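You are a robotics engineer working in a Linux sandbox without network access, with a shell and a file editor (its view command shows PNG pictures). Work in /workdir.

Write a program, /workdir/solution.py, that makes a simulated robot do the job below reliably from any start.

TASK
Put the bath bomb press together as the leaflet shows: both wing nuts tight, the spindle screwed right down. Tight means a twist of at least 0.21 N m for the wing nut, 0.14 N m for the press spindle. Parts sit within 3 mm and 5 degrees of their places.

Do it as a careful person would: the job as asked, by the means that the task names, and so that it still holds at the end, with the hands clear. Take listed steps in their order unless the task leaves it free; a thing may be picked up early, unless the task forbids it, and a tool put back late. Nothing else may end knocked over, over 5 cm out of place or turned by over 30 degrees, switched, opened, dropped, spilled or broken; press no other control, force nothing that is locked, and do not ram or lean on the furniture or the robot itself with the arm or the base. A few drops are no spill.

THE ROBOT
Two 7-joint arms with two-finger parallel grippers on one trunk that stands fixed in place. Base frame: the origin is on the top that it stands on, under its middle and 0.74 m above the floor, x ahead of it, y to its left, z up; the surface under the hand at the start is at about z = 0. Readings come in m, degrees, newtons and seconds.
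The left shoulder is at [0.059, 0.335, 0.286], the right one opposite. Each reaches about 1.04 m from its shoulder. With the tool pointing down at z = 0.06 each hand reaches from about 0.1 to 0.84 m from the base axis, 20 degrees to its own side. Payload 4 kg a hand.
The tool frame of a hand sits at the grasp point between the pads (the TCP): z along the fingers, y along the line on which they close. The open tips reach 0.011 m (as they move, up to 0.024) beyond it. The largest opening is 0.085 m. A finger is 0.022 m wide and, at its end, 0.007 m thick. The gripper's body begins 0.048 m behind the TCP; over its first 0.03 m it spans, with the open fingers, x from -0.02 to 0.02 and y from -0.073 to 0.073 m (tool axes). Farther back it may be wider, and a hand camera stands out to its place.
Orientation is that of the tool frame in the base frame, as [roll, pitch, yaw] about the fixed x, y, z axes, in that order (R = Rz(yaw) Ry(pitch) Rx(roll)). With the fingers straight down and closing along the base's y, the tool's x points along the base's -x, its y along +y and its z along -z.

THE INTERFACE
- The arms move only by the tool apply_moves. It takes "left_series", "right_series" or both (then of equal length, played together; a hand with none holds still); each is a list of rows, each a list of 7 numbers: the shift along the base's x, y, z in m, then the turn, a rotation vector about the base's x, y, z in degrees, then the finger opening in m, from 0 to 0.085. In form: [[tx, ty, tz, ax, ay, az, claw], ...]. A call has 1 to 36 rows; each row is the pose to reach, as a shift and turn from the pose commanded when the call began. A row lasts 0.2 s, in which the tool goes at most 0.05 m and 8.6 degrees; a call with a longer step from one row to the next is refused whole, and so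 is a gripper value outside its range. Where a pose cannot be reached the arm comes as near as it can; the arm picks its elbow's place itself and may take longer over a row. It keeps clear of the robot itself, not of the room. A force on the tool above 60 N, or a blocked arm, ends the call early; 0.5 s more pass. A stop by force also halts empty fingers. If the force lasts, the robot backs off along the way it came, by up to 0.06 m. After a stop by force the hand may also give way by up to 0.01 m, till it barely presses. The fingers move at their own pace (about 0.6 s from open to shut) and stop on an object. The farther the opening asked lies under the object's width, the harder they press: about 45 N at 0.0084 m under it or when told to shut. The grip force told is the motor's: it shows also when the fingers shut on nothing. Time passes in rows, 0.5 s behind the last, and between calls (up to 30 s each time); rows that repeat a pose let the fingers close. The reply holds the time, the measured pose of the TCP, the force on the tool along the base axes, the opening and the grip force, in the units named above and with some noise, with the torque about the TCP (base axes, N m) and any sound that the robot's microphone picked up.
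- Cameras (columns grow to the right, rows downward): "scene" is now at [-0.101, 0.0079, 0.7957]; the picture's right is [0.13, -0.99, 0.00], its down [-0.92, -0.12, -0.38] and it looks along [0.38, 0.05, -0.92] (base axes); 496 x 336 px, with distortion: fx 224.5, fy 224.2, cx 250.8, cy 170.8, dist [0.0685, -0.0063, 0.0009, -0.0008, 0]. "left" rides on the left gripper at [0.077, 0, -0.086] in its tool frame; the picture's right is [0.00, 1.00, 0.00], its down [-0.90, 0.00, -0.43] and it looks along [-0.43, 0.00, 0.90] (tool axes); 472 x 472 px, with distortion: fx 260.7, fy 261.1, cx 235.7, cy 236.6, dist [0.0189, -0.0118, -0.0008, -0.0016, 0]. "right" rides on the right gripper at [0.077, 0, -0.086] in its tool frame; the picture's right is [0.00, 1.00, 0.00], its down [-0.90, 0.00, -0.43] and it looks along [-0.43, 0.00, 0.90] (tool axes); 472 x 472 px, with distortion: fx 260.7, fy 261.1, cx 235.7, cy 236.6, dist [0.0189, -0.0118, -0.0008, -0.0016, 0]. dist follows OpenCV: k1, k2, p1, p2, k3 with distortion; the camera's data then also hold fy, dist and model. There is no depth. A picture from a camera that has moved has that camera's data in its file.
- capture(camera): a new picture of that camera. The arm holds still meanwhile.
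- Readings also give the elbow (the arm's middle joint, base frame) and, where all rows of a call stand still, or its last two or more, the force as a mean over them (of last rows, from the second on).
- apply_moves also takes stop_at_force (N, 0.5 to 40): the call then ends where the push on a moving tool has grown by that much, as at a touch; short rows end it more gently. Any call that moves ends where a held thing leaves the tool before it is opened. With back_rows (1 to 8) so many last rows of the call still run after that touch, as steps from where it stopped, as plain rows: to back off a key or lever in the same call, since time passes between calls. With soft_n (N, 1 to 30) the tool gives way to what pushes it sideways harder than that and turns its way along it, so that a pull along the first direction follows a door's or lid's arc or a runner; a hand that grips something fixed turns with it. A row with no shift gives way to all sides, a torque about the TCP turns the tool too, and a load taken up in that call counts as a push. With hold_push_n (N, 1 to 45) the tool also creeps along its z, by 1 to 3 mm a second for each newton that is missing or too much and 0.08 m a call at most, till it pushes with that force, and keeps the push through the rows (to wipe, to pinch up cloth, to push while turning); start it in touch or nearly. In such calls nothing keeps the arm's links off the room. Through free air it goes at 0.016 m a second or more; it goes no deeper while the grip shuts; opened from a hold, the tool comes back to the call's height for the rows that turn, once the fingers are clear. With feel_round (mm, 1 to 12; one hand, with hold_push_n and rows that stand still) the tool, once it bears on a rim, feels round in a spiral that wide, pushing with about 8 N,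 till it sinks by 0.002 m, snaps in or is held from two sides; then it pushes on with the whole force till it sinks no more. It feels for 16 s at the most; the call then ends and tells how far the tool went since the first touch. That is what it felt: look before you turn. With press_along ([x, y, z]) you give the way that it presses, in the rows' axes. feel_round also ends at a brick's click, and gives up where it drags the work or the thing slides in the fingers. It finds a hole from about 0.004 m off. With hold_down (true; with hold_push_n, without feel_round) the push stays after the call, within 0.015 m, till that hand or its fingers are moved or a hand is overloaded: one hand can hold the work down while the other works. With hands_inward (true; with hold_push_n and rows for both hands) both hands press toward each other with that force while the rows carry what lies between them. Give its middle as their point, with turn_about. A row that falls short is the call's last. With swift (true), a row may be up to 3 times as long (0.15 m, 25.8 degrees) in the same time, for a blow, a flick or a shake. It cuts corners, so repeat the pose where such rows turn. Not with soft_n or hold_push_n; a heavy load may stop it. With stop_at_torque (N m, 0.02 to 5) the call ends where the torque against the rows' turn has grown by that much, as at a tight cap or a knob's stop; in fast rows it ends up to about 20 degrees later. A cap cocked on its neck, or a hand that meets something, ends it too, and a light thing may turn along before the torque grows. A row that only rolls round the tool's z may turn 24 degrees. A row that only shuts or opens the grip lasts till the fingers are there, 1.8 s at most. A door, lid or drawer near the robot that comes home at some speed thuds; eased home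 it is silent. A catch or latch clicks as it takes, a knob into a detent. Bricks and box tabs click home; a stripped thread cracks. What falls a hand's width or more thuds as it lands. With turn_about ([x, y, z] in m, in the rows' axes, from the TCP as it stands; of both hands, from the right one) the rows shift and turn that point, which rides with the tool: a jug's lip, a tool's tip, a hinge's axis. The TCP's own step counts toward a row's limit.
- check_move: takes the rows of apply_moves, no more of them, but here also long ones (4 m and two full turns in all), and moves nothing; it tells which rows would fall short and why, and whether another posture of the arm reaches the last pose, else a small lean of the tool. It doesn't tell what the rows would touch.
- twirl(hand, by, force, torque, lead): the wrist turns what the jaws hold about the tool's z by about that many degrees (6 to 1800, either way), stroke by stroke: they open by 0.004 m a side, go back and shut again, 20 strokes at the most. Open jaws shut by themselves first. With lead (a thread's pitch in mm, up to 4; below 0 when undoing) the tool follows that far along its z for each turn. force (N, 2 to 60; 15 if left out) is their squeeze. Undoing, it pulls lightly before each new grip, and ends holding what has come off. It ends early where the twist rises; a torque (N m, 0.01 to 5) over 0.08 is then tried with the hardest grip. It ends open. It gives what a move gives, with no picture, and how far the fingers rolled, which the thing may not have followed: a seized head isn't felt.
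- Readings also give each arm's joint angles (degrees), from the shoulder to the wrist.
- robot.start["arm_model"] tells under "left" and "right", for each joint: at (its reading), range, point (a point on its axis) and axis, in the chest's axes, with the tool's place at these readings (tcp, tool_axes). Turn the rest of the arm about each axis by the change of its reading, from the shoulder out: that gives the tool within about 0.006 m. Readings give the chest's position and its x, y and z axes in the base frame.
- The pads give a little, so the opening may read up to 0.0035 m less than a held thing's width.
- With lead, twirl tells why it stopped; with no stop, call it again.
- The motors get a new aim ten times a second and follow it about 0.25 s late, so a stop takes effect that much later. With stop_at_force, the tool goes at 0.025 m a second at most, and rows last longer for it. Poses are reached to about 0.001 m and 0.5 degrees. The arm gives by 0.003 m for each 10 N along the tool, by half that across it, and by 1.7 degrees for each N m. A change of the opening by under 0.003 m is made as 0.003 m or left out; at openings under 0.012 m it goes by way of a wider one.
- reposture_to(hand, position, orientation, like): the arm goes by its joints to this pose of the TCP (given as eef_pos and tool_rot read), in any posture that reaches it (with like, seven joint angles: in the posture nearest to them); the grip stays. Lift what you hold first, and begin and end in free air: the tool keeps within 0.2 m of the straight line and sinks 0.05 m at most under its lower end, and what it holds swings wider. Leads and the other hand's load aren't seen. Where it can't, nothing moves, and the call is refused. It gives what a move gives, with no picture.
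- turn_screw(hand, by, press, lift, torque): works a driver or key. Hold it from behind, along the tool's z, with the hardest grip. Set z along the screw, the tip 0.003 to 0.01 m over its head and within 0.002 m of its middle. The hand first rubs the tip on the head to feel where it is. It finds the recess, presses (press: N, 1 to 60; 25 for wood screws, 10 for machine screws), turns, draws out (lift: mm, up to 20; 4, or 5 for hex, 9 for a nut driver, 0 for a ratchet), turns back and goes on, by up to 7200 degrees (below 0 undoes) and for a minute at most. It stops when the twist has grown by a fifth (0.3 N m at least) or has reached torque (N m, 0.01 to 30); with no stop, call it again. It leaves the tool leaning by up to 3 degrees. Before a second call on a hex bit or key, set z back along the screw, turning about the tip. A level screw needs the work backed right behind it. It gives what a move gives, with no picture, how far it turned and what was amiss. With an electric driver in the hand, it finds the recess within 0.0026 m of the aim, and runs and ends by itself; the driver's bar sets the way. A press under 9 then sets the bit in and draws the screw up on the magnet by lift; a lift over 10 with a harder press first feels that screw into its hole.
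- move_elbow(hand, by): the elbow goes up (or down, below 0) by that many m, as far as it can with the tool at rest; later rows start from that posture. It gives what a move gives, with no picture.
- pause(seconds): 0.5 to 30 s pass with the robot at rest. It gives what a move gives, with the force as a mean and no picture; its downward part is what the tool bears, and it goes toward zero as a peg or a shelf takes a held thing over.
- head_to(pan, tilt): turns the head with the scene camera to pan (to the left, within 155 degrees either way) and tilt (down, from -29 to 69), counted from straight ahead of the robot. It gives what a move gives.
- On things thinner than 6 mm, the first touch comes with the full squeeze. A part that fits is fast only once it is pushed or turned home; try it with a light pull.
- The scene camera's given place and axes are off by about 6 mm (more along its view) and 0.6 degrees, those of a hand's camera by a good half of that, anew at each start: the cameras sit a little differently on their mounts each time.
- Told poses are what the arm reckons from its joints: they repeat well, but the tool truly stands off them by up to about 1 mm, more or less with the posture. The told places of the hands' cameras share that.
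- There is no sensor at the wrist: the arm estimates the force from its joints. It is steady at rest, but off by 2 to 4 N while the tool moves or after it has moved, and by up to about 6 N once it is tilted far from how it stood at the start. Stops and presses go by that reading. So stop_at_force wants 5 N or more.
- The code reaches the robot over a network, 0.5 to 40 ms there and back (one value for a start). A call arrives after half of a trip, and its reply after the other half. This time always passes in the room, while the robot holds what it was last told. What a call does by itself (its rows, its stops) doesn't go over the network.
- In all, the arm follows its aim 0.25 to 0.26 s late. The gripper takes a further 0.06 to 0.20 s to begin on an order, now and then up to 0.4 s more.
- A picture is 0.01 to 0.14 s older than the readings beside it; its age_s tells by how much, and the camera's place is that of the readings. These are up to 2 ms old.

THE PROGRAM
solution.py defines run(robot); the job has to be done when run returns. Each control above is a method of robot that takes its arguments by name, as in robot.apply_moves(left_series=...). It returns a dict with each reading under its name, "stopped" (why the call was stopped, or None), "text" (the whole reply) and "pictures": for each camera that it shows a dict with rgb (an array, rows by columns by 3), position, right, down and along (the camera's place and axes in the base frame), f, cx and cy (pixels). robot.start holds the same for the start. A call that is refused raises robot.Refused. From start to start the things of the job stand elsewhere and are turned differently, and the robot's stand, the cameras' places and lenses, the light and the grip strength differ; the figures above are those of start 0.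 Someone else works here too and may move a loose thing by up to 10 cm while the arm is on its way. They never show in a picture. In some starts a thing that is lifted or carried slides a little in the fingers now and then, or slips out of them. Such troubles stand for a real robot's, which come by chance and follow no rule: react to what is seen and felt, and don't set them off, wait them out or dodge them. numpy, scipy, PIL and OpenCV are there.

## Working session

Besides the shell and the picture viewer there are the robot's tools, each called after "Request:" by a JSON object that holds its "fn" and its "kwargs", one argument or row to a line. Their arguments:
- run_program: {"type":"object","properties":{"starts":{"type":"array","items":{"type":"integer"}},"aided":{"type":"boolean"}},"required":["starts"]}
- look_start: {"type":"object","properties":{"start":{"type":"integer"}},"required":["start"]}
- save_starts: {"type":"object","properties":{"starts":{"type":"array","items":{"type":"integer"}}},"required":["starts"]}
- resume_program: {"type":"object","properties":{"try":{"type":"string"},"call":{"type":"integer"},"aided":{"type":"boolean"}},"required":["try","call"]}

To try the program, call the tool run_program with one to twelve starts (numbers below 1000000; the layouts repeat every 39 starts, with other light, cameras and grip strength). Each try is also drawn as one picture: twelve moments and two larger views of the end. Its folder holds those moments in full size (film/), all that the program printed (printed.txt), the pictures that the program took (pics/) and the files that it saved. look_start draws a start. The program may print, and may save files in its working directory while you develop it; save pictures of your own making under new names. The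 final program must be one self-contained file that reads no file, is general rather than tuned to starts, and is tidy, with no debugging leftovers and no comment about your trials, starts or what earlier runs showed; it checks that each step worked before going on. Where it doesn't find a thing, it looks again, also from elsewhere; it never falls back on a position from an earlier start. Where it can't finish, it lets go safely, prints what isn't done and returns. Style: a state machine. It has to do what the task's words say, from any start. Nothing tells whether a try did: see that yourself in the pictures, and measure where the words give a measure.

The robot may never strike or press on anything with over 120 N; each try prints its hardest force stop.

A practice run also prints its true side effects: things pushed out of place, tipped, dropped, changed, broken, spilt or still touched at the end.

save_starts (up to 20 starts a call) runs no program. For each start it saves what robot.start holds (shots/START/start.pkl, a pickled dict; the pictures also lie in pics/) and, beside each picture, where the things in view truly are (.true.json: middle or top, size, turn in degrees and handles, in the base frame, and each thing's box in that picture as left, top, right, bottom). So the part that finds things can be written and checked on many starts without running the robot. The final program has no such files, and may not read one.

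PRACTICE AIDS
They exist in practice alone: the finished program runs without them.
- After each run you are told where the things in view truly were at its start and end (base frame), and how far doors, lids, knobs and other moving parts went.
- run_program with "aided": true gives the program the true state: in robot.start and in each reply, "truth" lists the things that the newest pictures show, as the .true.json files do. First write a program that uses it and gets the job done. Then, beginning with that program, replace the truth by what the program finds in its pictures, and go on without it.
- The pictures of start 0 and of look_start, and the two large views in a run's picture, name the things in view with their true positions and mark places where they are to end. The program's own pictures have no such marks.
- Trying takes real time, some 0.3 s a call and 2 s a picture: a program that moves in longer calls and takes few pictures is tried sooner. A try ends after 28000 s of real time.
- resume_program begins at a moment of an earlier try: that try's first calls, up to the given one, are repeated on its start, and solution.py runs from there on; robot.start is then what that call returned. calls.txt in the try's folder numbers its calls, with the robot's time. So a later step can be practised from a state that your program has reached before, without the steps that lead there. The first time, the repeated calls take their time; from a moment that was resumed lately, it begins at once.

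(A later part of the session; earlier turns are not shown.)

```bash
cd /workdir; cat src/50_arm.py
```

```text
# ---------------------------------------------------------------- moving an arm

JOINT_SLACK = 3.0


class Setback(Exception):
    """A step did not go as it should; the state machine looks again and retries."""


def rows_of(poses, start, opening):
    """Rows for the poses; their turns go on past a half turn without a jump."""
    rows, last = [], np.zeros(3)
    for p in poses:
        vector = turn_of(p[:3, :3] @ start[:3, :3].T)
        last = min(vector, vector - 360 * unit(vector), key=lambda v: np.linalg.norm(v - last))
        rows.append([*((p[:3, 3] - start[:3, 3]) / 1000).tolist(), *last.tolist(), opening / 1000])
    return rows


def paced(corners, step):
    """The way through the corners as rows no longer than step."""
    fine = [p for pair in itertools.pairwise(corners) for p in line(*pair, step / 4, 2.0)]
    kept = [corners[0]]
    for here, after in itertools.pairwise(fine):
        distance, swing = apart(after, kept[-1])
        if distance > step or swing > 8.0:
            kept.append(here)
    return [*kept[1:], corners[-1]]


class Arm:
    def __init__(self, rig, side):
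        self.rig, self.side = rig, side
        start = rig.robot.start
        chest = pose(1000 * np.array(start["chest position"]), np.array(start["chest axes"]).T)
        self.chain = Chain(start["arm_model"][side], chest)
        self.outward = 1.0 if side == "left" else -1.0
        self.home = pose((300, self.outward * 540, 330), pointing_down(self.outward * 50))
        self.opening = FULL_OPENING
        self.mount = self.white = None

    def reading(self, name):
        return np.array(self.rig.readings[f"{self.side}_{name}"], float)

    @property
    def pose(self):
        axes = Rotation.from_euler("xyz", self.reading("tool_rot"), degrees=True).as_matrix()
        return pose(1000 * self.reading("eef_pos"), axes)

    @property
    def width(self):
        return 1000 * float(self.reading("gripper_width"))

    @property
    def twist(self):
        return float(self.reading("ft_torque")[2])

    @property
    def solids(self):
        tool, elbow = self.pose, 1000 * self.reading("elbow")
        wrist = tool[:3, 3] - self.chain.hand * tool[:3, 2]
        hand = [solid.at(tool) for solid in finger_solids(self.width) + BODY_SOLIDS]
        return [*hand, rod(wrist, elbow, 55), rod(elbow, self.chain.shoulder, 55)]

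    def snap(self):
        return self.rig.robot.capture(camera=self.side)["pictures"][self.side], self.pose, self.width

    def calibrate(self, snaps):
        """Learns the camera's place and colour cast from pictures taken with the fingers open."""
        pictures = [picture for picture, _, _ in snaps]
        self.mount, seen = true_mount(pictures, inverse(snaps[0][1]) @ told_camera(pictures[0]))
        self.white = np.median([white_of(picture) for picture in pictures], 0)
        return seen > 0.5

    def view(self, snap=None):
        picture, tool, width = snap or self.snap()
        blinds = [solid.at(tool) for solid in finger_solids(width) + BODY_SOLIDS[:2]]
        return View(picture, tool @ self.mount, self.white, blinds)

    def play(self, poses, **options):
        """Goes through the poses, one a row; tells why it stopped, if it did."""
        aim = self.pose
        while poses:
            rows = rows_of(poses[:36], aim, self.opening)
            stopped = self.rig.call("apply_moves", **{self.side + "_series": rows}, **options)
            if stopped:
                return stopped
            aim, poses = poses[:36][-1], poses[36:]
        return None

    def move(self, goal, step=20.0, **options):
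        return self.play(line(self.pose, goal, step), **options)

    def feel(self, goal, step, force, near=3.0):
        """Goes toward the goal until something stands firmly in the way; tells how far it is short."""
        for _ in range(4):
            start = self.pose
            stopped = self.play(line(start, goal, step), stop_at_force=force)
            if not stopped or apart(self.pose, goal)[0] < near or apart(self.pose, start)[0] < 2:
                break
        return apart(self.pose, goal)[0]

    def settle(self, goal, weights=(1, 1, 0.3)):
        """Takes up the error that a move leaves; the joints move in small jerks, so it may take a few goes."""
        for _ in range(4):
            error = (self.pose - goal)[:3, 3]
            if np.linalg.norm(error * weights) < 0.4 and apart(self.pose, goal)[1] < 0.5:
                return
            self.play(line(self.pose, goal, 8.0))

    def set_opening(self, opening):
        self.opening = float(np.clip(opening, 0, FULL_OPENING))
        self.play([self.pose])

    def can_play(self, poses):
        every = math.ceil(len(poses) / 36)
        rows = rows_of(poses[::-1][::every][::-1], self.pose, self.opening)
        try:
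            reply = self.rig.robot.check_move(**{self.side + "_series": rows})
        except self.rig.robot.Refused:
            return False
        return "short" not in reply["text"]

    def slack(self, tools, solids=()):
        """The degrees that the joints have to spare on the way through the poses; below 0 if none."""
        least, last = 90.0, None
        for tool in tools:
            solved = self.chain.solve(tool)
            if solved is None or (last is not None and np.abs(solved[0] - last).max() > 120):
                return -1.0
            last, elbow, wrist = solved
            least = min(least, self.chain.slack(last) - JOINT_SLACK)
            if least < 0 or clearance(np.linspace(elbow, wrist, 8), solids, 70) < 60:
                return -1.0
        return least

    def effort(self, a, b):
        """The most that a joint has to turn between two poses."""
        solved = [self.chain.solve(p) for p in (a, b)]
        return np.abs(solved[0][0] - solved[1][0]).max() if all(solved) else 360.0

    def swings(self, goal):
        """The turns about the vertical that take the hand to the goal within its last joint's range."""
        start = self.pose
        bearings = [math.degrees(math.atan2(*(p[:3, 3] - self.chain.hand * p[:3, 2] - self.chain.shoulder)[1::-1]))
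                    for p in (start, goal)]
        joint_now, last_joint = (-self.chain.signs[6] * joints[6]
                                 for joints in (self.reading("joint angles"), self.chain.solve(goal)[0]))
        likely = wrap(bearings[1] - bearings[0]) + last_joint - joint_now
        swing = likely + wrap(lean_and_yaw(goal)[1] - lean_and_yaw(start)[1] - likely)
        return [swing] if abs(last_joint) < 135 else [swing, swing - math.copysign(360, last_joint)]

    def routes(self, goal, swing, solids, load):
        """Clear ways to the goal, lowest first: up, across and down."""
        opening = max(self.opening, self.width)

        def gap(tool):
            hand = hand_gap(tool, opening, solids)
            return hand if load is None else min(hand, clearance(carry(tool, load), solids, 25) + 8)

        start = self.pose
        (lean, yaw), (last_lean, _) = lean_and_yaw(start), lean_and_yaw(goal)
        shares = np.linspace(0, 1, 2 + int((abs(swing) + np.linalg.norm(last_lean - lean)) / 20))
        axes = [pointing_down(yaw + share * swing) for share in shares]
        margin = min(18.0, gap(start) - 1.5, gap(goal) - 1.5)
        heights = np.arange(min(start[2, 3], goal[2, 3]), 460, 30)
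        for style, height in itertools.product(("direct", "upright", "by the middle"), heights):
            a, b = (shifted(p, Z * max(0, height - p[2, 3])) for p in (start, goal))
            places = a[:3, 3] + np.outer(shares, (b - a)[:3, 3])
            if style == "by the middle":
                places[:] = (340, np.clip(a[1, 3] + b[1, 3], -400, 400) / 3, height)
            leans = (lean + np.outer(shares, last_lean - lean)) * (style == "direct")
            across = [pose(place, turn(slant) @ r) for place, slant, r in zip(places, leans, axes)]
            corners = [start, a, *across, b, goal]
            way = paced(corners, 14.0)
            ends = [min(apart(p, start)[0], apart(p, goal)[0]) for p in way]
            if self.keeps_posture(way) and all(gap(p) >= min(18.0, max(margin, end / 6)) for p, end in zip(way, ends)):
                yield corners

    def keeps_posture(self, way):
        """Whether the poses are in reach, and the wrist nowhere so straight that it might flip over."""
        solved = list(map(self.chain.solve, way))
        if not all(solved):
            return False
        bends = [joints[5] for joints, _, _ in solved]
        return min(bends) > min(25, bends[0] - 4, bends[-1] - 4)

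    def travel(self, goal, solids, then=(), load=None):
        """Goes round the solids to the goal, in a posture that also serves the poses after it."""
        if self.chain.solve(goal) is None:
            raise Setback(f"the {self.side} arm cannot reach its goal")
        if self.reading("joint angles")[5] < 0:
            self.unwind()
        choices = (itertools.islice(self.routes(goal, swing, solids, load), 0, 9, 2) for swing in self.swings(goal))
        for corners in itertools.chain.from_iterable(choices):
            way = paced(corners, 40.0 if load is None else 28.0)
            if self.can_play([*way, *then]):
                self.play(way)
                break
        else:
            self.detour(goal, then)
        distance, swing = apart(self.pose, goal)
        if distance > 5 or swing > 3:
            raise Setback(f"the {self.side} arm did not arrive")
        sag = self.chain.solve(goal)[1][2] - 1000 * self.reading("elbow")[2]
        if sag > 15:
            self.rig.call("move_elbow", hand=self.side, by=sag / 1000)

    def rise(self):
        """Goes straight up, clear of all that is on the table; tells whether it got there."""
        self.move(shifted(self.pose, Z * max(0, 360 - self.pose[2, 3])))
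        return self.pose[2, 3] > 330

    def reposture(self, joints):
        tool = self.chain.tool(joints)
        angles = Rotation.from_matrix(tool[:3, :3]).as_euler("xyz", degrees=True)
        self.rig.call("reposture_to", hand=self.side, position=(tool[:3, 3] / 1000).tolist(),
                      orientation=angles.tolist(), like=list(map(float, joints)))

    def unwind(self):
        """Turns a wrist that has flipped over the right way round again, stretched out high over the table."""
        if self.rise():
            raised, now = (45 * self.outward, -15, 0, 125), self.reading("joint angles")
            for wrist in ((np.clip(now[4], -165, 165), -12, now[6]), (0, 12, 0), (0, 70, 0)):
                self.reposture((*raised, *wrist))

    def detour(self, goal, then):
        """Changes the posture high above the work, then comes down to the goal."""
        solved = self.chain.solve(shifted(goal, Z * max(0, 360 - goal[2, 3])))
        if solved and self.rise():
            self.reposture(solved[0])
            way = line(self.pose, goal, 28.0)
            if self.can_play([*way, *then]):
                self.play(way)


class Rig:
    """The robot, with its newest readings."""

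    def __init__(self, robot):
        self.robot, self.readings = robot, robot.start
        self.arms = (Arm(self, "left"), Arm(self, "right"))

    def other(self, arm):
        return self.arms[arm is self.arms[0]]

    def call(self, name, **arguments):
        try:
            self.readings = getattr(self.robot, name)(**arguments)
        except self.robot.Refused as refusal:
            raise Setback(f"{name} was refused: {refusal}") from refusal
        return self.readings["stopped"]
```

```bash
cd /workdir; cat src/40_things.py src/45_parts.py src/60_scene.py
```

```text
# ---------------------------------------------------------------- the things of the job

def drum(radius, low, high, x=0.0, y=0.0, spacing=3.0):
    """The edges of a cylinder."""
    return np.concatenate([rim(radius, low, x, y, spacing), rim(radius, high, x, y, spacing),
                           flanks(radius, low, high, x, y, spacing)])


def patch(xs, ys, z):
    return [(x, y, z) for x in xs for y in ys]


POSTS = (-70.0, 70.0)
PLATE_TOP, PIN_TOP, SHOULDER, BAR_TOP, STUD_TOP = 16.0, 43.0, 142.0, 156.0, 169.0
BOARD_TOP, RAIL_TOP, BLOCK_TOP, PEG_TOP = 8.0, 20.0, 42.0, 36.0
BLOCK, SPRING_PEGS, NUT_PEGS = (65.0, 63.0), ((0.0, 45.0), (-75.0, 45.0)), ((-85.0, 63.0), (-20.0, 63.0))

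BASE = Shape(
    [box((-95, 95), (-55, 55), (0, PLATE_TOP - 1)), cylinder(4, PLATE_TOP, PIN_TOP),
     *(cylinder(6, PLATE_TOP, SHOULDER, x) for x in POSTS),
     *(cylinder(3, SHOULDER, STUD_TOP, x) for x in POSTS)],
    [oblong(95, 55, PLATE_TOP - 1), flanks(4, 19, 39, spacing=2),
     *(flanks(5.9, 20, 139, x, spacing=5) for x in POSTS), *(rim(5.6, SHOULDER - 0.2, x) for x in POSTS),
     *(flanks(2.9, 146, 166, x, spacing=1.5) for x in POSTS)],
    "teal", patch((-85, -40, 40, 85), (-44, -20, 20, 44), PLATE_TOP))

BOARD_MARKS = patch((-110, -55, 0, 55, 110), (-80, 0, 80), BOARD_TOP)
DIE_BOARD = Shape(
    [box((-120, 120), (-90, 90), (0, BOARD_TOP)), *(cylinder(5, BOARD_TOP, PEG_TOP, *at) for at in SPRING_PEGS)],
    [oblong(120, 90, BOARD_TOP, spacing=8)], "wood", BOARD_MARKS)
BAR_BOARD = Shape(
    [box((-120, 120), (-90, 90), (0, BOARD_TOP)),
     *(box((x - 5, x + 5), (-87, 32), (BOARD_TOP, RAIL_TOP)) for x in (-45, 45)),
     *(cylinder(2.5, BOARD_TOP, 17, *at) for at in NUT_PEGS),
     box((BLOCK[0] - 18, BLOCK[0] + 18), (BLOCK[1] - 18, BLOCK[1] + 18), (BOARD_TOP, BLOCK_TOP))],
    [oblong(120, 90, BOARD_TOP, spacing=10), oblong(18, 18, BLOCK_TOP, *BLOCK, spacing=3),
     rim(6.8, BLOCK_TOP, *BLOCK, spacing=1.5)], "wood", BOARD_MARKS)

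BLOCK_FACE = Shape(BAR_BOARD.solids[-1:], [oblong(18, 18, BLOCK_TOP, *BLOCK, spacing=2), rim(6.8, BLOCK_TOP, *BLOCK, 1.2)],
                   "wood", patch((BLOCK[0] - 12, BLOCK[0] + 12), (BLOCK[1] - 12, BLOCK[1] + 12), BLOCK_TOP))

SHEET = pose((0, -97, 0), turn(X * 60.5))
LEAFLET = Shape(
    [box((-210, 210), (0, 303), (-6, 0)).at(SHEET), box((-210, 210), (45, 97), (0, 250))],
    [stroke(carry(SHEET, corners), 8) for corners in (
        [(-210, 100, 0), (-210, 3, 0), (210, 3, 0), (210, 100, 0)],
        [(106, 25, 0), (198, 25, 0), (198, 77, 0), (106, 77, 0), (106, 25, 0)])],
    "teal", carry(SHEET, patch((115, 135, 170, 190), (32, 70), 0) + patch((-168, -135, -68, -35, 28, 72), (30,), 0)
                  + patch((-170, -70, 30, 130), (120,), 0)))

RING = Shape([cylinder(29, 0, 14, bore=5.2)], [drum(28.6, 0, 14), rim(5.4, 14, spacing=1.5)],
             "dark", np.r_[circle(14, 13, 5), circle(24, 13, 10)])
LOWER_DIE = Shape([cylinder(24, 0, 38)], [rim(23.8, 0), flanks(23.9, 0, 37), rim(22, 38, spacing=1.5), rim(24, 37.3)],
                  "steel", np.r_[circle(9, 38, 4), circle(19, 38, 8)])
SLEEVE = Shape([cylinder(28, 0, 62, bore=25)], [drum(27.9, 0, 62), rim(25.3, 62), rim(25.3, 0)],
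               "yellow", np.r_[circle(26, 31, 10), circle(26, 54, 10)])
UPPER_DIE = Shape([cylinder(24, 0, 29), cylinder(9, 29, 48)],
                  [drum(23.9, 0, 29), rim(8.8, 47.5, spacing=1.3), flanks(9, 31, 46, spacing=1.3)],
                  "steel", np.r_[circle(4, 48, 3), circle(17, 29, 8)])
SPRING = Shape([cylinder(9.7, 0, 102, bore=7.5)],
               [flanks(9.4, 2, 100, spacing=2.5), rim(9.6, 1.2, spacing=2), rim(9.6, 100.8, spacing=1.5)],
               "wire", [(6 * math.cos(z), 6 * math.sin(z), z) for z in range(12, 99, 4)])
PLATEN = Shape([box((-85, 85), (-20, 20), (0, 8))],
               [oblong(85, 19.9, 8), oblong(85, 19.9, 0, spacing=10), *(rim(6.65, 8, x, spacing=1.5) for x in POSTS)],
               "steel", patch((-55, -28, 0, 28, 55), (-12, 12), 8))
CROSS_BAR = Shape([box((-85, 85), (-15, 15), (0, 14)), cylinder(12, 14, 18)],
                  [oblong(85, 14.9, 14), oblong(85, 14.9, 0, spacing=10), rim(12, 17.8, spacing=2),
                   rim(6.25, 18, spacing=1.5), *(rim(3.4, 14, x, spacing=1.1) for x in POSTS)],
                  "teal", patch((-80, -55, -40, -25, 25, 40, 55, 80), (-7, 7), 11))

HUB, WING_THICKNESS = 9.4, 2.6
WING = [(7, 2.7), (11.5, 5), (14.5, 8), (16.3, 11.5), (16.6, 14.5), (16, 17.5), (14.3, 19.3), (12, 19.6),
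        (9.7, 18.3), (8.2, 14.7), (6.3, 9.5)]
WING_NUT = Shape(
    [cylinder(7, 0, HUB),
     *(box((-3.6, 3.6), (-1.5, 1.5), (-7.5, 7.5)).at(pose((side * 11.4, 0, 11.7), turn(Y * side * 18)))
       for side in (-1, 1))],
    [drum(7, 0, HUB, spacing=1.5), rim(3, HUB),
     *(stroke([(side * x, y, z) for x, z in WING], 1.8) for side in (-1, 1) for y in (-1.3, 1.3))],
    "brass", [(side * x, 0, z) for x, z in ((3, 3), (4, 7), (10, 7), (12, 11), (13, 16)) for side in (-1, 1)])

LOBES = circle(19, 0, 6)[:, :2]
STAR = [(21.3 + 2.7 * math.cos(6 * a)) * np.array([math.cos(a), math.sin(a)]) for a in np.radians(range(0, 361, 6))]
SPINDLE = Shape(
    [cylinder(5.8, 0, 60), cylinder(10, 32, 37), cylinder(18.4, 60, 76), *(cylinder(4.6, 60, 76, *at) for at in LOBES)],
    [flanks(5.6, 4, 31, spacing=2), rim(4, 0), drum(10, 32, 37), flanks(6, 38, 59, spacing=2),
     *(stroke([(*at, z) for at in STAR]) for z in (60.3, 75.7)), *(flanks(5, 61, 75, *at) for at in LOBES)],
    "dark", np.r_[circle(8, 70, 3), circle(17, 69, 6)])
class Grip(typing.NamedTuple):
    """The pads take a part on both sides of a point of its axis."""
    height: float
    width: float
    yaws: tuple
    depth: float  # how far the fingertips reach past that point
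    spare: float  # and how much of that may be given up

    def tool(self, yaw, pitch):
        """The tool's pose in the part's frame."""
        return (pose(Z * self.height, turn(Z * yaw) @ turn(Y * pitch) @ pointing_down(0))
                @ pose(Z * (self.depth - tip_reach(self.width))))


class Thread(typing.NamedTuple):
    start: float  # the height of the part's foot where the thread takes
    pitch: float
    opening: float  # that lets the fingers pass round the part
    heave: float  # the turn with which the hand tries whether it is tight
    tight: float  # N m; the job asks for that much at least


class Kind(typing.NamedTuple):
    """A kind of part and how it goes into the press; heights are of its foot over the base's."""
    shape: Shape
    grips: tuple
    entry: float  # where it first meets the press
    seat: float
    period: int = 0  # the turn after which it looks the same, 0 if it is round
    flips: bool = False  # whether it is the same upside down
    usual: tuple = ((0, 0),)  # tilt and roll of the ways in which it is likely to lie
    fallen: tuple = ()  # and of those after a fall
    floors: tuple = (0.0, BOARD_TOP)
    drop: float = 0.0  # how far above its seat it is let go
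    guide: str = None  # the part that it has to be lined up with, if not the base
    thread: Thread = None


ALL_ROUND = tuple(range(0, 360, 20))
ON_AN_EDGE = ((0, 0), (13, 0))
KINDS = {
    "riser ring": Kind(RING, (Grip(7, 58, ALL_ROUND, 5, 6),), PIN_TOP, 16, flips=True,
                       usual=ON_AN_EDGE, fallen=((30, 0), (90, 0))),
    "lower die": Kind(LOWER_DIE, (Grip(21, 48, ALL_ROUND, 13, 7),), PIN_TOP, 30,
                      usual=ON_AN_EDGE, fallen=((90, 0), (180, 0))),
    "sleeve": Kind(SLEEVE, (Grip(44, 56, ALL_ROUND, 15, 9),), 68, 30, flips=True,
                   usual=ON_AN_EDGE, fallen=((90, 0),), guide="lower die"),
    "upper die": Kind(UPPER_DIE, (Grip(40, 18, ALL_ROUND, 8.5, 6), Grip(16, 48, ALL_ROUND, 10, 6)), 92, 68,
                      usual=ON_AN_EDGE, fallen=((90, 0), (130, 0), (180, 0)), guide="sleeve"),
    "spring": Kind(SPRING, (Grip(84, 20, ALL_ROUND, 12, 6),), STUD_TOP, 16, flips=True, fallen=((90, 0),), drop=17),
    "platen": Kind(PLATEN, (Grip(4, 40, (0, 180), 10, 10),), STUD_TOP, 118, 180, flips=True,
                   floors=(RAIL_TOP, 0.0)),
    "cross bar": Kind(CROSS_BAR, (Grip(7, 30, (0, 180), 11, 9),), STUD_TOP, SHOULDER, 180,
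                      floors=(RAIL_TOP, 0.0)),
    "wing nut": Kind(WING_NUT, (Grip(5, 14, (0, 180), 3, 2),), STUD_TOP, BAR_TOP, 180,
                     usual=((0, 0), (90, 0), (90, 15), (90, -15), (116, 0)), thread=Thread(162, 1, 44, 6, 0.21)),
    "spindle": Kind(SPINDLE, (Grip(68, 41, tuple(range(0, 360, 60)), 13, 9),
                              Grip(68, 48, tuple(range(30, 360, 60)), 13, 8)),
                    160, 126.5, 60, usual=((0, 0), (90, 0), (76, 0)), fallen=((180, 0), (90, 30), (76, 30)),
                    guide="cross bar", thread=Thread(136.5, 1.75, 64, 3, 0.14))}

# The leaflet's steps: the part and its place along the base.
STEPS = (("riser ring", 0.0), ("lower die", 0.0), ("sleeve", 0.0), ("upper die", 0.0),
         *(("spring", x) for x in POSTS), ("platen", 0.0), ("cross bar", 0.0),
         *(("wing nut", x) for x in POSTS), ("spindle", 0.0))


def rests(shape, ways, floors, period):
    """Poses in which a shape rests on the floors, turned in steps that the search can tell apart."""
    step = np.clip(400 / np.abs(shape.skin[:, :2]).max(), 3.0, 15.0)
    poses = []
    for tilt, roll in ways:
        lying = spun(X * tilt) @ spun(Z * roll)
        low = carry(lying, shape.skin)[:, 2].min()
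        yaws = np.arange(0, 360, 45 if 0 < tilt < 45 else min(step, 10)) if tilt % 180 else np.arange(0, period or 1, step)
        poses += [shifted(spun(Z * yaw) @ lying, Z * (floor - low)) for yaw in yaws for floor in floors]
    return poses
# ---------------------------------------------------------------- what stands where

TABLE = box((-1000, 2000), (-1500, 1500), (-100, 0))
TRUNK = [cylinder(48, 0, 110), cylinder(35, 110, 900), cylinder(52, 0, 340, 59, 335), cylinder(52, 0, 340, 59, -335)]
KEEP_OFF = [cylinder(70, 0, 360, 59, y) for y in (335, -335)]  # the robot lets no hand this near a shoulder
WORKSPACE = ((60, -600), (680, 700))

# How far a fit may stray from its start: three shifts, three turns.
FLAT = (6, 6, 0.05, 0.05, 0.05, 4)
LOOSE = (5, 5, 4, 8, 8, 10)

# How many pixels a fit looks round, pass by pass, in far and in close views.
FAR = (4, 3, 2, 1.5)
CLOSE = (8, 5, 3.5, 2.5, 1.5, 1.5)


class Thing:
    def __init__(self, name, shape, p=None):
        self.name, self.shape, self.pose = name, shape, p

    @property
    def solids(self):
        return [] if self.pose is None else self.shape.at(self.pose)

    @property
    def middle(self):
        return carry(self.pose, self.shape.middle)


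class Part(Thing):
    def __init__(self, name):
        super().__init__(name, KINDS[name].shape)
        self.kind, self.in_press = KINDS[name], False

    def squared(self, p):
        """Of the poses that look like p, the most upright; a round part's y comes to lie level."""
        if self.kind.flips and p[2, 2] < 0:
            p = p @ about(self.shape.middle, X * 180)
        if self.kind.period == 0 and tilt_of(p) > 0.1:
            p = p @ spun(Z * math.degrees(math.atan2(p[2, 1], p[2, 0])))
        return p

    def come_to_rest(self, p):
        """The part's pose once it is let go at p: from a slant it rocks upright."""
        p = self.squared(p)
        if tilt_of(p) > 35:
            return p
        return pose((*p[:2, 3], carry(p, self.shape.skin)[:, 2].min()), swing_onto(p[:3, 2], Z) @ p[:3, :3])


def best_of(judged):
    return max(judged, key=lambda j: j[0], default=(0.0, None))


class Scene:
    def __init__(self):
        self.table = Thing("table", None, pose())
        self.base, self.leaflet = Thing("base", BASE), Thing("leaflet", LEAFLET)
        self.bar_board, self.die_board = Thing("bar board", BAR_BOARD), Thing("die board", DIE_BOARD)
        self.parts = [Part(name) for name, _ in STEPS]

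    def part(self, name):
        return next(part for part in self.parts if part.name == name)

    @property
    def wall(self):
        """The leaflet stands at the back of the table; the arms keep out of the room behind it."""
        return box((540 if self.leaflet.pose is None else self.leaflet.middle[0] + 45, 2000), (-1500, 1500), (0, 1500))

    def standing(self, without=None):
        things = [self.base, self.leaflet, self.bar_board, self.die_board, *self.parts]
        return [*TRUNK, *(s for thing in things if thing is not without for s in thing.solids)]

    def solids(self, without=None):
        return [TABLE, self.wall, *KEEP_OFF, *self.standing(without)]

    def floors(self):
        """The level boxes on which a loose part may rest."""
        bar = self.part("cross bar")
        return [TABLE, *self.base.solids[:1], *self.bar_board.solids[:3], *self.die_board.solids[:1],
                *bar.solids[:bar.in_press]]

    def screens(self, thing, point=None, reach=240.0):
        """The solids near a thing that may hide it."""
        return [s for s in self.standing(thing) if s.distance(thing.middle if point is None else point) < reach]

    def put_base(self, p):
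        """Sets the base's pose; what sits in the press goes with it."""
        for part in self.parts:
            if part.in_press:
                part.pose = p @ inverse(self.base.pose) @ part.pose
        self.base.pose = p

    def taken(self, part):
        """The room that the other loose parts fill."""
        return [Solid(s.frame, s.half, s.is_round)
                for other in self.parts if other is not part and not other.in_press for s in other.solids]

    def plausible(self, part, p):
        """From 1 down to 0 for a loose part at a pose where it would float or stand in something else."""
        skin = carry(p, part.shape.skin)
        grounds = [TABLE, *(s for thing in (self.base, self.bar_board, self.die_board) for s in thing.solids[:1])]
        pressed = [s for other in self.parts if other.in_press for s in other.solids]
        room = clearance(carry(p, part.shape.middle)[None], self.taken(part) + pressed)
        value = ramp(clearance(skin, grounds), -9, -4) * (room > 2)
        if self.bar_board.pose is not None and self.die_board.pose is not None:
            value *= 0.3 + 0.7 * ramp(clearance(skin, [TABLE, *self.standing(part)], 8), 6, 2.5)
        return value

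    def judge(self, thing, start, views, spread, reaches=FAR, axes=None):
        """Fits a thing; gives how well the views bear it out, and its pose."""
        others = self.screens(thing, carry(start, thing.shape.middle))
        found = fit(thing.shape, start, views, spread, reaches, others, axes)
        merit = found.support * thing.shape.colour_match(found.pose, views, others)
        if isinstance(thing, Part) and not thing.in_press:
            merit *= self.plausible(thing, found.pose)
        return merit, found.pose

    def best(self, thing, guesses, views, spread, reaches=FAR):
        return best_of(self.judge(thing, guess, views, spread, reaches) for guess in guesses)

    def find_fixture(self, thing, search, poses, taken, least):
        merit, p = self.best(thing, search.guesses(thing.shape, poses, 4, taken), search.views, FLAT)
        return p if merit > least else None

    def find_base(self, search):
        p = self.find_fixture(self.base, search, rests(BASE, [(0, 0)], [0], 180), self.leaflet.solids, 0.2)
        if p is not None:
            turned = self.base.pose is not None and p[:3, 0] @ self.base.pose[:3, 0] < 0
            self.put_base(p @ spun(Z * 180 * turned))
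        return p is not None

    def find_part(self, part, search, hunches=(), reaches=FAR, enough=0.22):
        """The merit and pose of the best match for a part, tried in its usual ways of lying first."""
        kind, taken = part.kind, [*TRUNK, *self.leaflet.solids, *self.taken(part)]
        best = self.best(part, hunches, search.views, LOOSE, reaches)
        upper = [PLATE_TOP, *([kind.seat, kind.thread.start] if kind.thread and self.part("cross bar").in_press else [])]
        for ways, floors in ((kind.usual, kind.floors), (kind.fallen, (0.0, BOARD_TOP)), (kind.usual + kind.fallen, upper)):
            guesses = [guess for way in ways for guess in search.guesses(
                kind.shape, rests(kind.shape, [way], floors, kind.period), 3, taken)]
            best = best_of([best, self.best(part, guesses, search.views, LOOSE, reaches)])
            if best[0] > enough:
                break
        return best

    def find_near(self, part, views):
        """The merit and pose of a part in close views, at or round its last place."""
        at, screens = part.middle[:2], [*TRUNK, *self.base.solids, *self.leaflet.solids]
        best = self.judge(part, part.pose, views, LOOSE, CLOSE)
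        for reach, enough in ((12, 0.5), (130, 0.3)):
            if best[0] < enough:
                search = Search(views, at - reach, at + reach, screens)
                best = best_of([best, self.find_part(part, search, reaches=CLOSE, enough=0.3)])
        if best[0] < 0.55:
            jolts = np.random.default_rng(0).normal(size=(16, 2, 3))
            starts = [shifted(about(carry(best[1], part.shape.middle), spin * 300 / part.shape.radius) @ best[1], 3 * shift)
                      for shift, spin in jolts]
            best = best_of([best, self.best(part, starts, views, LOOSE, CLOSE[1:])])
        return best[0], part.squared(self.rested(part, self.levelled(part, *best, views)))

    def levelled(self, part, merit, p, views):
        """A pose that stands or lies exactly level, if the views bear that out about as well as p."""
        tilt = 90 * round(tilt_of(p) / 90)
        if abs(tilt - tilt_of(p)) > 400 / (np.abs(part.shape.skin[:, :2]).max() + 15):
            return p
        hinge = unit(cross(Z, p[:3, 2] + 1e-6 * X))
        start = about(carry(p, part.shape.middle), hinge * (tilt - tilt_of(p))) @ p
        spread = (5, 5, 4, 0.05, 8 if tilt == 90 else 0.05, 10)
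        level = self.judge(part, start, views, spread, (3, 2, 1.5), np.stack([hinge, cross(Z, hinge), Z], 1))
        return level[1] if level[0] > 0.85 * merit else p

    def rested(self, part, p):
        """Pictures tell a height less well than the floor on which a part rests does."""
        gap = height_over(carry(p, part.shape.skin), self.floors())
        low, high = {"spring": (-13, 13), "spindle": (0, 0)}.get(part.name, (-7, 2.5))
        return shifted(p, -Z * gap) if low < gap < high else p

    @staticmethod
    def adopt(part, merit, p):
        part.pose = part.squared(p) if merit > 0.13 else None

    def find_springs(self, springs, search):
        """Looks on the pegs first, which also tells which way round their board lies."""
        boards = [] if self.die_board.pose is None else [self.die_board.pose @ spun(Z * yaw) for yaw in (0, 180)]
        pegs = [board @ pose((*at, BOARD_TOP)) for board in boards for at in SPRING_PEGS]
        for spring in springs:
            self.adopt(spring, *self.find_part(spring, search, pegs))
        feet = [spring.pose[:3, 3] for spring in springs if spring.pose is not None]
        self.die_board.pose = min(boards, default=None, key=lambda p: sum(
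            clearance(foot[None], DIE_BOARD.at(p)[1:]) for foot in feet) - p[0, 1])

    def read(self, views, held=None):
        """Finds everything that is not in the press or the hand, the surest things first."""
        if self.leaflet.pose is None:
            facing = [spun(Z * yaw) for yaw in range(-120, -59, 2)]
            self.leaflet.pose = self.find_fixture(
                self.leaflet, Search(views, (380, -300), (680, 420), TRUNK), facing, [], 0.1)
        search = Search(views, *WORKSPACE, TRUNK + self.leaflet.solids)
        self.find_base(search)
        loose = [part for part in self.parts if not part.in_press and part is not held]
        boards = (self.bar_board, self.die_board)
        before = [(thing.name, thing.pose) for thing in (*loose, *boards) if thing.pose is not None]
        for thing in (*loose, *boards):
            thing.pose = None
        for name in ("cross bar", "platen", "sleeve", "spindle", "riser ring", "upper die", "lower die", "wing nut"):
            for part in loose:
                if part.name == name:
                    self.adopt(part, *self.find_part(part, search, [p for was, p in before if was == name]))
        for board, period in zip(boards, (360, 180)):
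            found = self.find_fixture(board, search, rests(board.shape, [(0, 0)], [0], period), self.bar_board.solids, 0.15)
            board.pose = dict(before).get(board.name) if found is None else found
        self.find_springs([part for part in loose if part.name == "spring"], search)
```

```bash
cd /workdir; cat src/70_plans.py
```

```text
# ---------------------------------------------------------------- planning grasps

LEAST_GAP = 3.5
MOST_LEAN = 62.0
STANDOFF = 75.0
MEETING = (390, 0, 305)  # where one hand passes a nut to the other
STROKE = 180  # how far a screw is turned from one grip to the next


class Site(typing.NamedTuple):
    """Where a part may be set down: poses in the frame of a thing, each with a cost."""
    anchor: Thing
    places: list
    costs: np.ndarray = 0.0
    depth: float = 0.0  # how far the part slides down into its place
    lean: float = MOST_LEAN  # how far the hand may lean there
    screwed: bool = False  # whether the hand has to turn the part there
    in_press: bool = False

    def least_costs(self, held):
        leans = np.degrees(np.arccos(np.clip(-np.array(self.places)[:, 2, :3] @ held[2, :3], -1, 1)))
        return self.costs + lean_cost(leans) + 100 * (leans > self.lean)


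class Grasps(typing.NamedTuple):
    """Tool poses that take a part in the same way."""
    cost: float
    width: float
    spare: float  # how far the tool may be raised
    pose: np.ndarray  # the part's
    tools: list


class Plan(typing.NamedTuple):
    cost: float
    arm: Arm
    grasps: Grasps
    tool: np.ndarray
    opening: float
    site: Site

    @property
    def held(self):
        return inverse(self.tool) @ self.grasps.pose


def backed(tool, distance):
    return tool @ pose(-Z * distance)


def lean_of(tool):
    return 180 - tilt_of(tool)


def lean_cost(lean):
    return lean / 6 + (lean / 30) ** 2


def set_on(shape, spot, lie):
    """The pose in which a shape, turned as lie, rests on a level spot with its middle over it."""
    return spot @ shifted(lie, -np.r_[carry(lie, shape.middle)[:2], carry(lie, shape.skin)[:, 2].min()])


def spins(p, step):
    return [p @ spun(Z * spin) for spin in np.arange(0, 360, step)]


def crowding(arm, tools, opening, solids):
    """A cost for how tight it is for the hand and the joints at the poses, the last the deepest."""
    slack = arm.slack(tools, solids)
    if slack < 0:
        return math.inf
    gap = 18.0
    for tool in (shifted(tools[-1], 10 * Z), *tools[:-1]):
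        gap = hand_gap(tool, opening, solids, gap)
        if gap < LEAST_GAP:
            return math.inf
    if hand_gap(tools[-1], opening, solids, LEAST_GAP) < LEAST_GAP - 0.1:
        return math.inf
    return ((18 - gap) / 6) ** 2 + (max(0.0, 25 - slack) / 14) ** 2


def berths(arm, held, width, site, solids, indifference=0.0):
    """The cost and index of each place of a site at which the hand has room, the cheapest first."""
    places = [site.anchor.pose @ place for place in site.places]
    tools, now = [place @ inverse(held) for place in places], arm.pose
    queue = [(cost + (3 - np.trace(tool[:3, :3] @ now[:3, :3].T)) / 7, index, False)
             for index, (cost, tool) in enumerate(zip(site.least_costs(held), tools))]
    heapq.heapify(queue)
    while queue:
        cost, index, checked = heapq.heappop(queue)
        if checked:
            yield cost + indifference, index
            continue
        tool = tools[index]
        above = shifted(tool, Z * (site.depth + 45))
        way = [above, shifted(tool, Z * (site.depth / 2 + 10)), backed(tool, 35), tool]
        if site.screwed:
            way = [*(about(places[index][:3, 3], -Z * by) @ tool for by in range(STROKE + 10, 0, -30)), above, tool]
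        cost += crowding(arm, way, width + 10, solids) if lean_of(tool) < site.lean + 25 else math.inf
        if cost < math.inf:
            heapq.heappush(queue, (cost - indifference, index, True))


def pick_poses(part, p, grip, pitch):
    """Tool poses that take a part at pose p from above or from a slant, with level fingers if it lies."""
    lying = 45 < tilt_of(p) < 135
    for yaw in (0, 180) if lying and not part.kind.period else grip.yaws:
        tool = p @ grip.tool(yaw, pitch)
        if abs(tool[2, 1]) < 0.45:
            if lying:
                level = swing_onto(tool[:3, 1], unit(tool[:3, 1] * [1, 1, 0]))
                lower = abs(tool[2, 1]) * grip.width / 2
                tool = shifted(about(carry(p, Z * grip.height), turn_of(level)) @ tool, -Z * lower)
            if lean_of(tool) < MOST_LEAN:
                yield tool


def pinches(tips, across, width):
    """The two upright tool poses whose fingertips close on a point along a direction."""
    yaw = math.degrees(math.atan2(across[1], across[0]))
    return [backed(pose(tips, pointing_down(yaw + side)), tip_reach(width)) for side in (90, -90)]


def is_lying_nut(name, p):
    return name == "wing nut" and tilt_of(p) > 45


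def true_grasps(part):
    """Grasps that leave a part's fitting faces free."""
    poses = [part.pose]
    if part.kind.flips and tilt_of(part.pose) > 60:
        poses.append(part.pose @ about(part.shape.middle, X * 180))
    for p, (rank, grip), pitch in itertools.product(poses, enumerate(part.kind.grips), np.arange(-172.5, 181, 7.5)):
        tools = list(pick_poses(part, p, grip, pitch))
        if tools:
            yield Grasps(2 * rank + lean_cost(min(map(lean_of, tools))), grip.width, grip.spare, p, tools)


def hub_grasps(part):
    """Grasps on the two faces of a lying nut's hub, over its wings; best so that one wing is left free."""
    level = part.pose @ spun(Z * 180 * (part.pose[2, 1] < 0))
    for offset, pitch in itertools.product((7, -7, 3.5, -3.5, 0), (0, 9, -9, 18, -18)):
        tips = level @ pose(Z * HUB / 2, turn(Z * pitch)) @ pose((offset, 2, 0), turn(X * 90))
        tool = backed(tips, tip_reach(HUB))
        if lean_of(tool) < MOST_LEAN:
            yield Grasps(12 * (abs(offset) < 7) + abs(pitch) / 4, HUB, 1.5, part.pose, [tool, tool @ spun(Z * 180)])


def wing_grasps(p):
    """Grasps on the two faces of one of a nut's wings."""
    for side, pitch, offset in itertools.product((0, 180), (0, 15, 30), (19, 20.5, 22)):
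        tips = p @ spun(Z * side) @ about((12, 0, 12), Y * pitch) @ pose((offset, 0, 6), pointing_down(0))
        tool = backed(tips, tip_reach(WING_THICKNESS))
        yield Grasps(offset - 19 + pitch / 15, WING_THICKNESS, 3, p, [tool, tool @ spun(Z * 180)])


def offering(arm, held):
    """The pose in which a hand holds out a nut, wings up, for the other hand to take."""
    upright = pose(MEETING) @ inverse(held)
    heading = math.degrees(math.atan2(upright[1, 2], upright[0, 2]))
    return about(MEETING, X * 20 * arm.outward) @ about(MEETING, -Z * (90 * arm.outward + heading)) @ upright


def rough_grasps(part):
    """Grasps from above across any two facing sides of a part, good for moving it as it lies."""
    for yaw, offset in itertools.product(range(0, 180, 15), range(-30, 31, 5)):
        frame = pose(part.middle, pointing_down(yaw)) @ pose(X * offset)
        points = carry(inverse(frame) @ part.pose, part.shape.skin)
        points = points[np.abs(points[:, 0]) < 11.5]
        if len(points) < len(part.shape.skin) / 12:
            continue
        low, high = points[:, 1].min(), points[:, 1].max()
        a, b = points[points[:, 1] < low + 1.2], points[points[:, 1] > high - 1.2]
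        askew = np.maximum(np.maximum(a.min(0) - b.max(0), b.min(0) - a.max(0)), 0)[::2].max() / (high - low)
        on_edge = min(a[:, 0].max(), b[:, 0].max(), -a[:, 0].min(), -b[:, 0].min()) < -8
        if 8 < high - low < 66 and askew < 0.3 and not on_edge:
            tips = max(a[:, 2].min(), b[:, 2].min()) + 10
            for lean in (0, 12, -12):
                tool = backed(frame @ pose((0, (low + high) / 2, tips), turn(Y * lean)), tip_reach(high - low))
                yield Grasps(abs(offset) / 6 + 15 * askew + lean_cost(abs(lean)), high - low, 8, part.pose,
                             [tool, tool @ spun(Z * 180)])


def best_pick(arm, shape, grasps, solids):
    """Of tool poses round a part, the one with the most room: its cost, itself and the opening."""
    best, own = (math.inf, None, None), shape.at(grasps.pose)
    for tool in sorted(grasps.tools, key=lambda tool: apart(tool, arm.pose)[1]):
        least, raised = apart(tool, arm.pose)[1] / 400, 0.0
        if least >= best[0] or arm.slack([tool]) < 0:
            continue
        while raised <= grasps.spare:
            lack = LEAST_GAP - min(hand_gap(shifted(tool, Z * raised), grasps.width, solids, LEAST_GAP),
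                                   hand_gap(shifted(tool, Z * raised), grasps.width + 5.5, own, LEAST_GAP + 1) - 0.6)
            if lack < 0.05:
                break
            raised += max(lack, 0.2)
        else:
            continue
        tool = shifted(tool, Z * raised)
        way = [shifted(tool, 60 * Z), backed(tool, STANDOFF), backed(tool, 40), tool]
        for extra, room in ((0.0, 16), (1.5, 9), (4.0, 5.5)):
            cost = least + extra + 6 * raised / grasps.spare
            if cost < best[0]:
                cost += crowding(arm, way, grasps.width + room, solids)
                best = min(best, (cost, tool, grasps.width + room), key=lambda b: b[0])
    return best


def plan_grasp(arms, part, choices, site, solids):
    """The cheapest of the grasps that also lets the part be set down at the site; or None."""
    options = []
    for grasps in choices:
        at_site = min(site.least_costs(inverse(tool) @ grasps.pose).min() for tool in grasps.tools[:3])
        for arm in arms if at_site < 100 else ():
            far = max(0.0, np.linalg.norm((grasps.pose[:3, 3] - arm.chain.shoulder)[:2]) - 400) / 80
            options.append((grasps.cost + far, at_site, arm, grasps))
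    best = Plan(math.inf, *[None] * 5)
    for least, at_site, arm, grasps in sorted(options, key=lambda option: option[0] + option[1]):
        if least + at_site + 2 >= best.cost:
            break
        cost, tool, opening = best_pick(arm, part.shape, grasps, solids)
        if least + cost + at_site + 1 < best.cost:
            cost += next(berths(arm, inverse(tool) @ grasps.pose, grasps.width, site, solids, 2.0), [math.inf])[0]
            best = min(best, Plan(least + cost, arm, grasps, tool, opening, site), key=lambda plan: plan.cost)
    return best if best.cost < 100 else None


def plan_push(arms, part, solids):
    """An arm and two poses between which its shut fingers shove a part to where it has more room; or None."""
    skin, options = carry(part.pose, part.shape.skin), []
    upright = [solid for solid in solids if solid.bounds[5] > skin[:, 2].min() + 2.5]
    for yaw, length in itertools.product(range(0, 360, 20), (25, 45)):
        way = turn(Z * yaw) @ X
        gaps = [clearance(skin + way * length * share, upright) for share in (0, 0.3, 0.6, 1)]
        if min(gaps[1:]) >= min(gaps[0], 2) and gaps[-1] > 8:
            options.append((length / 5 - gaps[-1], yaw, length, way))
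    for _, yaw, length, way in sorted(options, key=lambda option: option[0]):
        ahead, aside = (skin - part.middle) @ way, (skin - part.middle) @ cross(Z, way)
        for height in np.arange(skin[:, 2].min() + 2, skin[:, 2].max() - 3):
            touched = (np.abs(aside) < 9) & (skin[:, 2] > height + 2)
            if not touched.any():
                break
            tips = part.middle * [1, 1, 0] + Z * height + way * (ahead[touched].min() - 7.5)
            for arm, spin, lean in itertools.product(arms, (90, -90), (0, 15, -15)):
                tool = backed(pose(tips, pointing_down(yaw + spin) @ turn(Y * lean)), tip_reach(0) + abs(lean) / 5)
                start, end = shifted(tool, -way * 5), shifted(tool, way * length)
                way_in = [shifted(start, 70 * Z), start]
                if (min(hand_gap(p, 0, solids) for p in (start, tool, end)) >= LEAST_GAP + 1
                        and crowding(arm, way_in, 0, solids + part.solids) < math.inf and arm.slack([start, end]) >= 0):
                    return arm, start, end
    return None


def plan_drag(arms, scene):
    """If the base stands too near the robot for a hand to turn over its posts: an arm and two poses
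    between which it draws the base clear by its pin. Otherwise None."""
    base, solids = scene.base.pose, scene.solids(scene.base)
    posts, skin = carry(base, [(x, 0, BAR_TOP) for x in POSTS]), carry(base, BASE.skin)
    nut = KINDS["wing nut"]
    held = inverse(nut.grips[0].tool(0, 0))
    if all(any(next(berths(arm, held, 34, press_site(scene, nut, x), solids), None) for arm in arms) for x in POSTS):
        return None
    shifts = [shift for length in (15, 25, 33, 40) for shift in circle(length, 0, 24)
              if min(clearance(skin + shift * share, scene.standing(scene.base)) for share in (0.5, 1)) > 2]
    shifts.sort(key=lambda shift: np.linalg.norm(shift) / 20 - clearance(posts + shift, TRUNK, 125))
    holds = [tool for across in circle(1, 0, 24)[:12] for tool in pinches(carry(base, Z * 23), across, 8)]
    for shift in shifts[:8]:
        options = [(crowding(arm, [backed(start, 100), start], 30, solids + scene.base.solids)
                    + crowding(arm, [shifted(start, shift)], 30, solids), arm, start) for arm in arms for start in holds]
        cost, arm, start = min(options, key=lambda option: option[0])
        if cost < math.inf:
            return arm, start, shifted(start, shift)
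    return None


def in_sight(arm, tool, point, solids):
    eye = carry(tool, arm.mount[:3, 3])
    return clearance(np.linspace(eye, point + 30 * unit(eye - point), 20), solids, 8) > 5


def lookouts(arm, point, solids):
    """Poses from which the hand's camera sees a point, each from another side."""
    options, sights = [], []
    for yaw, lean, distance in itertools.product(range(0, 360, 30), (0, 20, -20, 40, -40), (85, 125, 180)):
        tool = backed(pose(point, pointing_down(yaw) @ turn(Y * lean)), distance)
        options.append((distance / 30 + abs(lean) / 15, tool))

    def serves(tool):
        sight = unit(carry(tool, arm.mount[:3, 3]) - point)
        return (all(sight @ other < 0.87 for other in sights) and arm.slack([tool], solids) > 3
                and hand_gap(tool, FULL_OPENING, solids) > 20 and in_sight(arm, tool, point, solids))

    while True:
        options.sort(key=lambda option: option[0] + arm.effort(arm.pose, option[1]) / 90)
        tool = next((tool for _, tool in options if serves(tool)), None)
        if tool is None:
            return
        sights.append(unit(carry(tool, arm.mount[:3, 3]) - point))
        yield tool


def vantage(arm, tool, point, opening, solids, load=None):
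    """A pose from which the camera sees a point from another side than it does from the given one."""
    for lift, swing in itertools.product((0, 40, 90, 150), (65, -65, 40, -40, 100, -100)):
        p = shifted(about(point, Z * swing) @ tool, Z * lift)
        if (arm.slack([p, tool], solids) >= 0 and hand_gap(p, opening, solids) >= 15
                and in_sight(arm, p, point, solids) and (load is None or clearance(carry(p, load), solids) > 10)):
            return p
    return shifted(tool, 70 * Z)


def free_spots(scene, part, near, arm):
    """Places on the bare table between the boards' ends, with room round them and in easy reach."""
    across = [thing.middle[1] for thing in (scene.bar_board, scene.base, scene.die_board) if thing.pose is not None]
    grid = np.stack(np.meshgrid(np.arange(160, 540, 20), np.arange(min(across) - 170, max(across) + 140, 20), [4.0]),
                    -1).reshape(-1, 3)
    room = np.min([solid.distance(grid) for solid in [*scene.standing(part), scene.wall]], 0)
    reach = np.linalg.norm((grid - arm.chain.shoulder)[:, :2], axis=1)
    merit = np.minimum(room, 70) - np.linalg.norm(grid - near, axis=1) / 8 - np.maximum(320 - reach, 0)
    merit[(room < part.shape.radius + 14) | (reach < 285) | (reach > 600)] = -math.inf
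    spots = []
    while len(spots) < 3 and merit.max() > -math.inf:
        spots.append(grid[merit.argmax()] * [1, 1, 0])
        merit[np.linalg.norm(grid - spots[-1], axis=1) < 80] = -math.inf
    return spots


# ---------------------------------------------------------------- where parts are set down

def press_site(scene, kind, x):
    """A part's place in the press; for a screw, where its thread starts."""
    height = kind.thread.start if kind.thread else kind.seat + kind.drop
    site = Site(scene.base, spins(pose((x, 0, height)), kind.period or 20), depth=kind.entry - height, in_press=True)
    if kind.thread:
        return site._replace(places=spins(pose((x, 0, height)), 15), lean=4, screwed=True)
    return site


def thread_site(part):
    """For a part that is on its thread already: where the strokes may begin, its present turn lying within them."""
    return Site(part, [spun(Z * spin) for spin in range(0, STROKE - 15, 15)], lean=8, screwed=True, in_press=True)


def block_site(scene):
    """The spindle's block, in which a lying spindle is stood up, to be taken anew from above."""
    return Site(scene.bar_board, spins(pose((*BLOCK, BLOCK_TOP - 32)), 20), depth=32)


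def table_site(scene, part, p, spots):
    """Where a part at pose p is laid clear: upright or as it lies; a nut flat, what is upside down on its side."""
    lies = [(pose(axes=p[:3, :3]), 40 if tilt_of(p) > 150 else 8)]
    if is_lying_nut(part.name, p):
        lies = [(lie, 0) for lie in spins(spun(X * 87), 180)]
    elif tilt_of(p) > 150:
        lies += [(lie, 0) for lie in spins(spun(X * 90), 30)]
    elif part.name != "spindle":
        lies.append((pose(), 0))
    ways = [(set_on(part.shape, turned, lie), cost + np.linalg.norm(spot - p[:3, 3]) / 60)
            for spot in spots for turned in spins(pose(spot), 30) for lie, cost in lies]
    return Site(scene.table, [place for place, _ in ways], np.array([cost for _, cost in ways])) if ways else None
```

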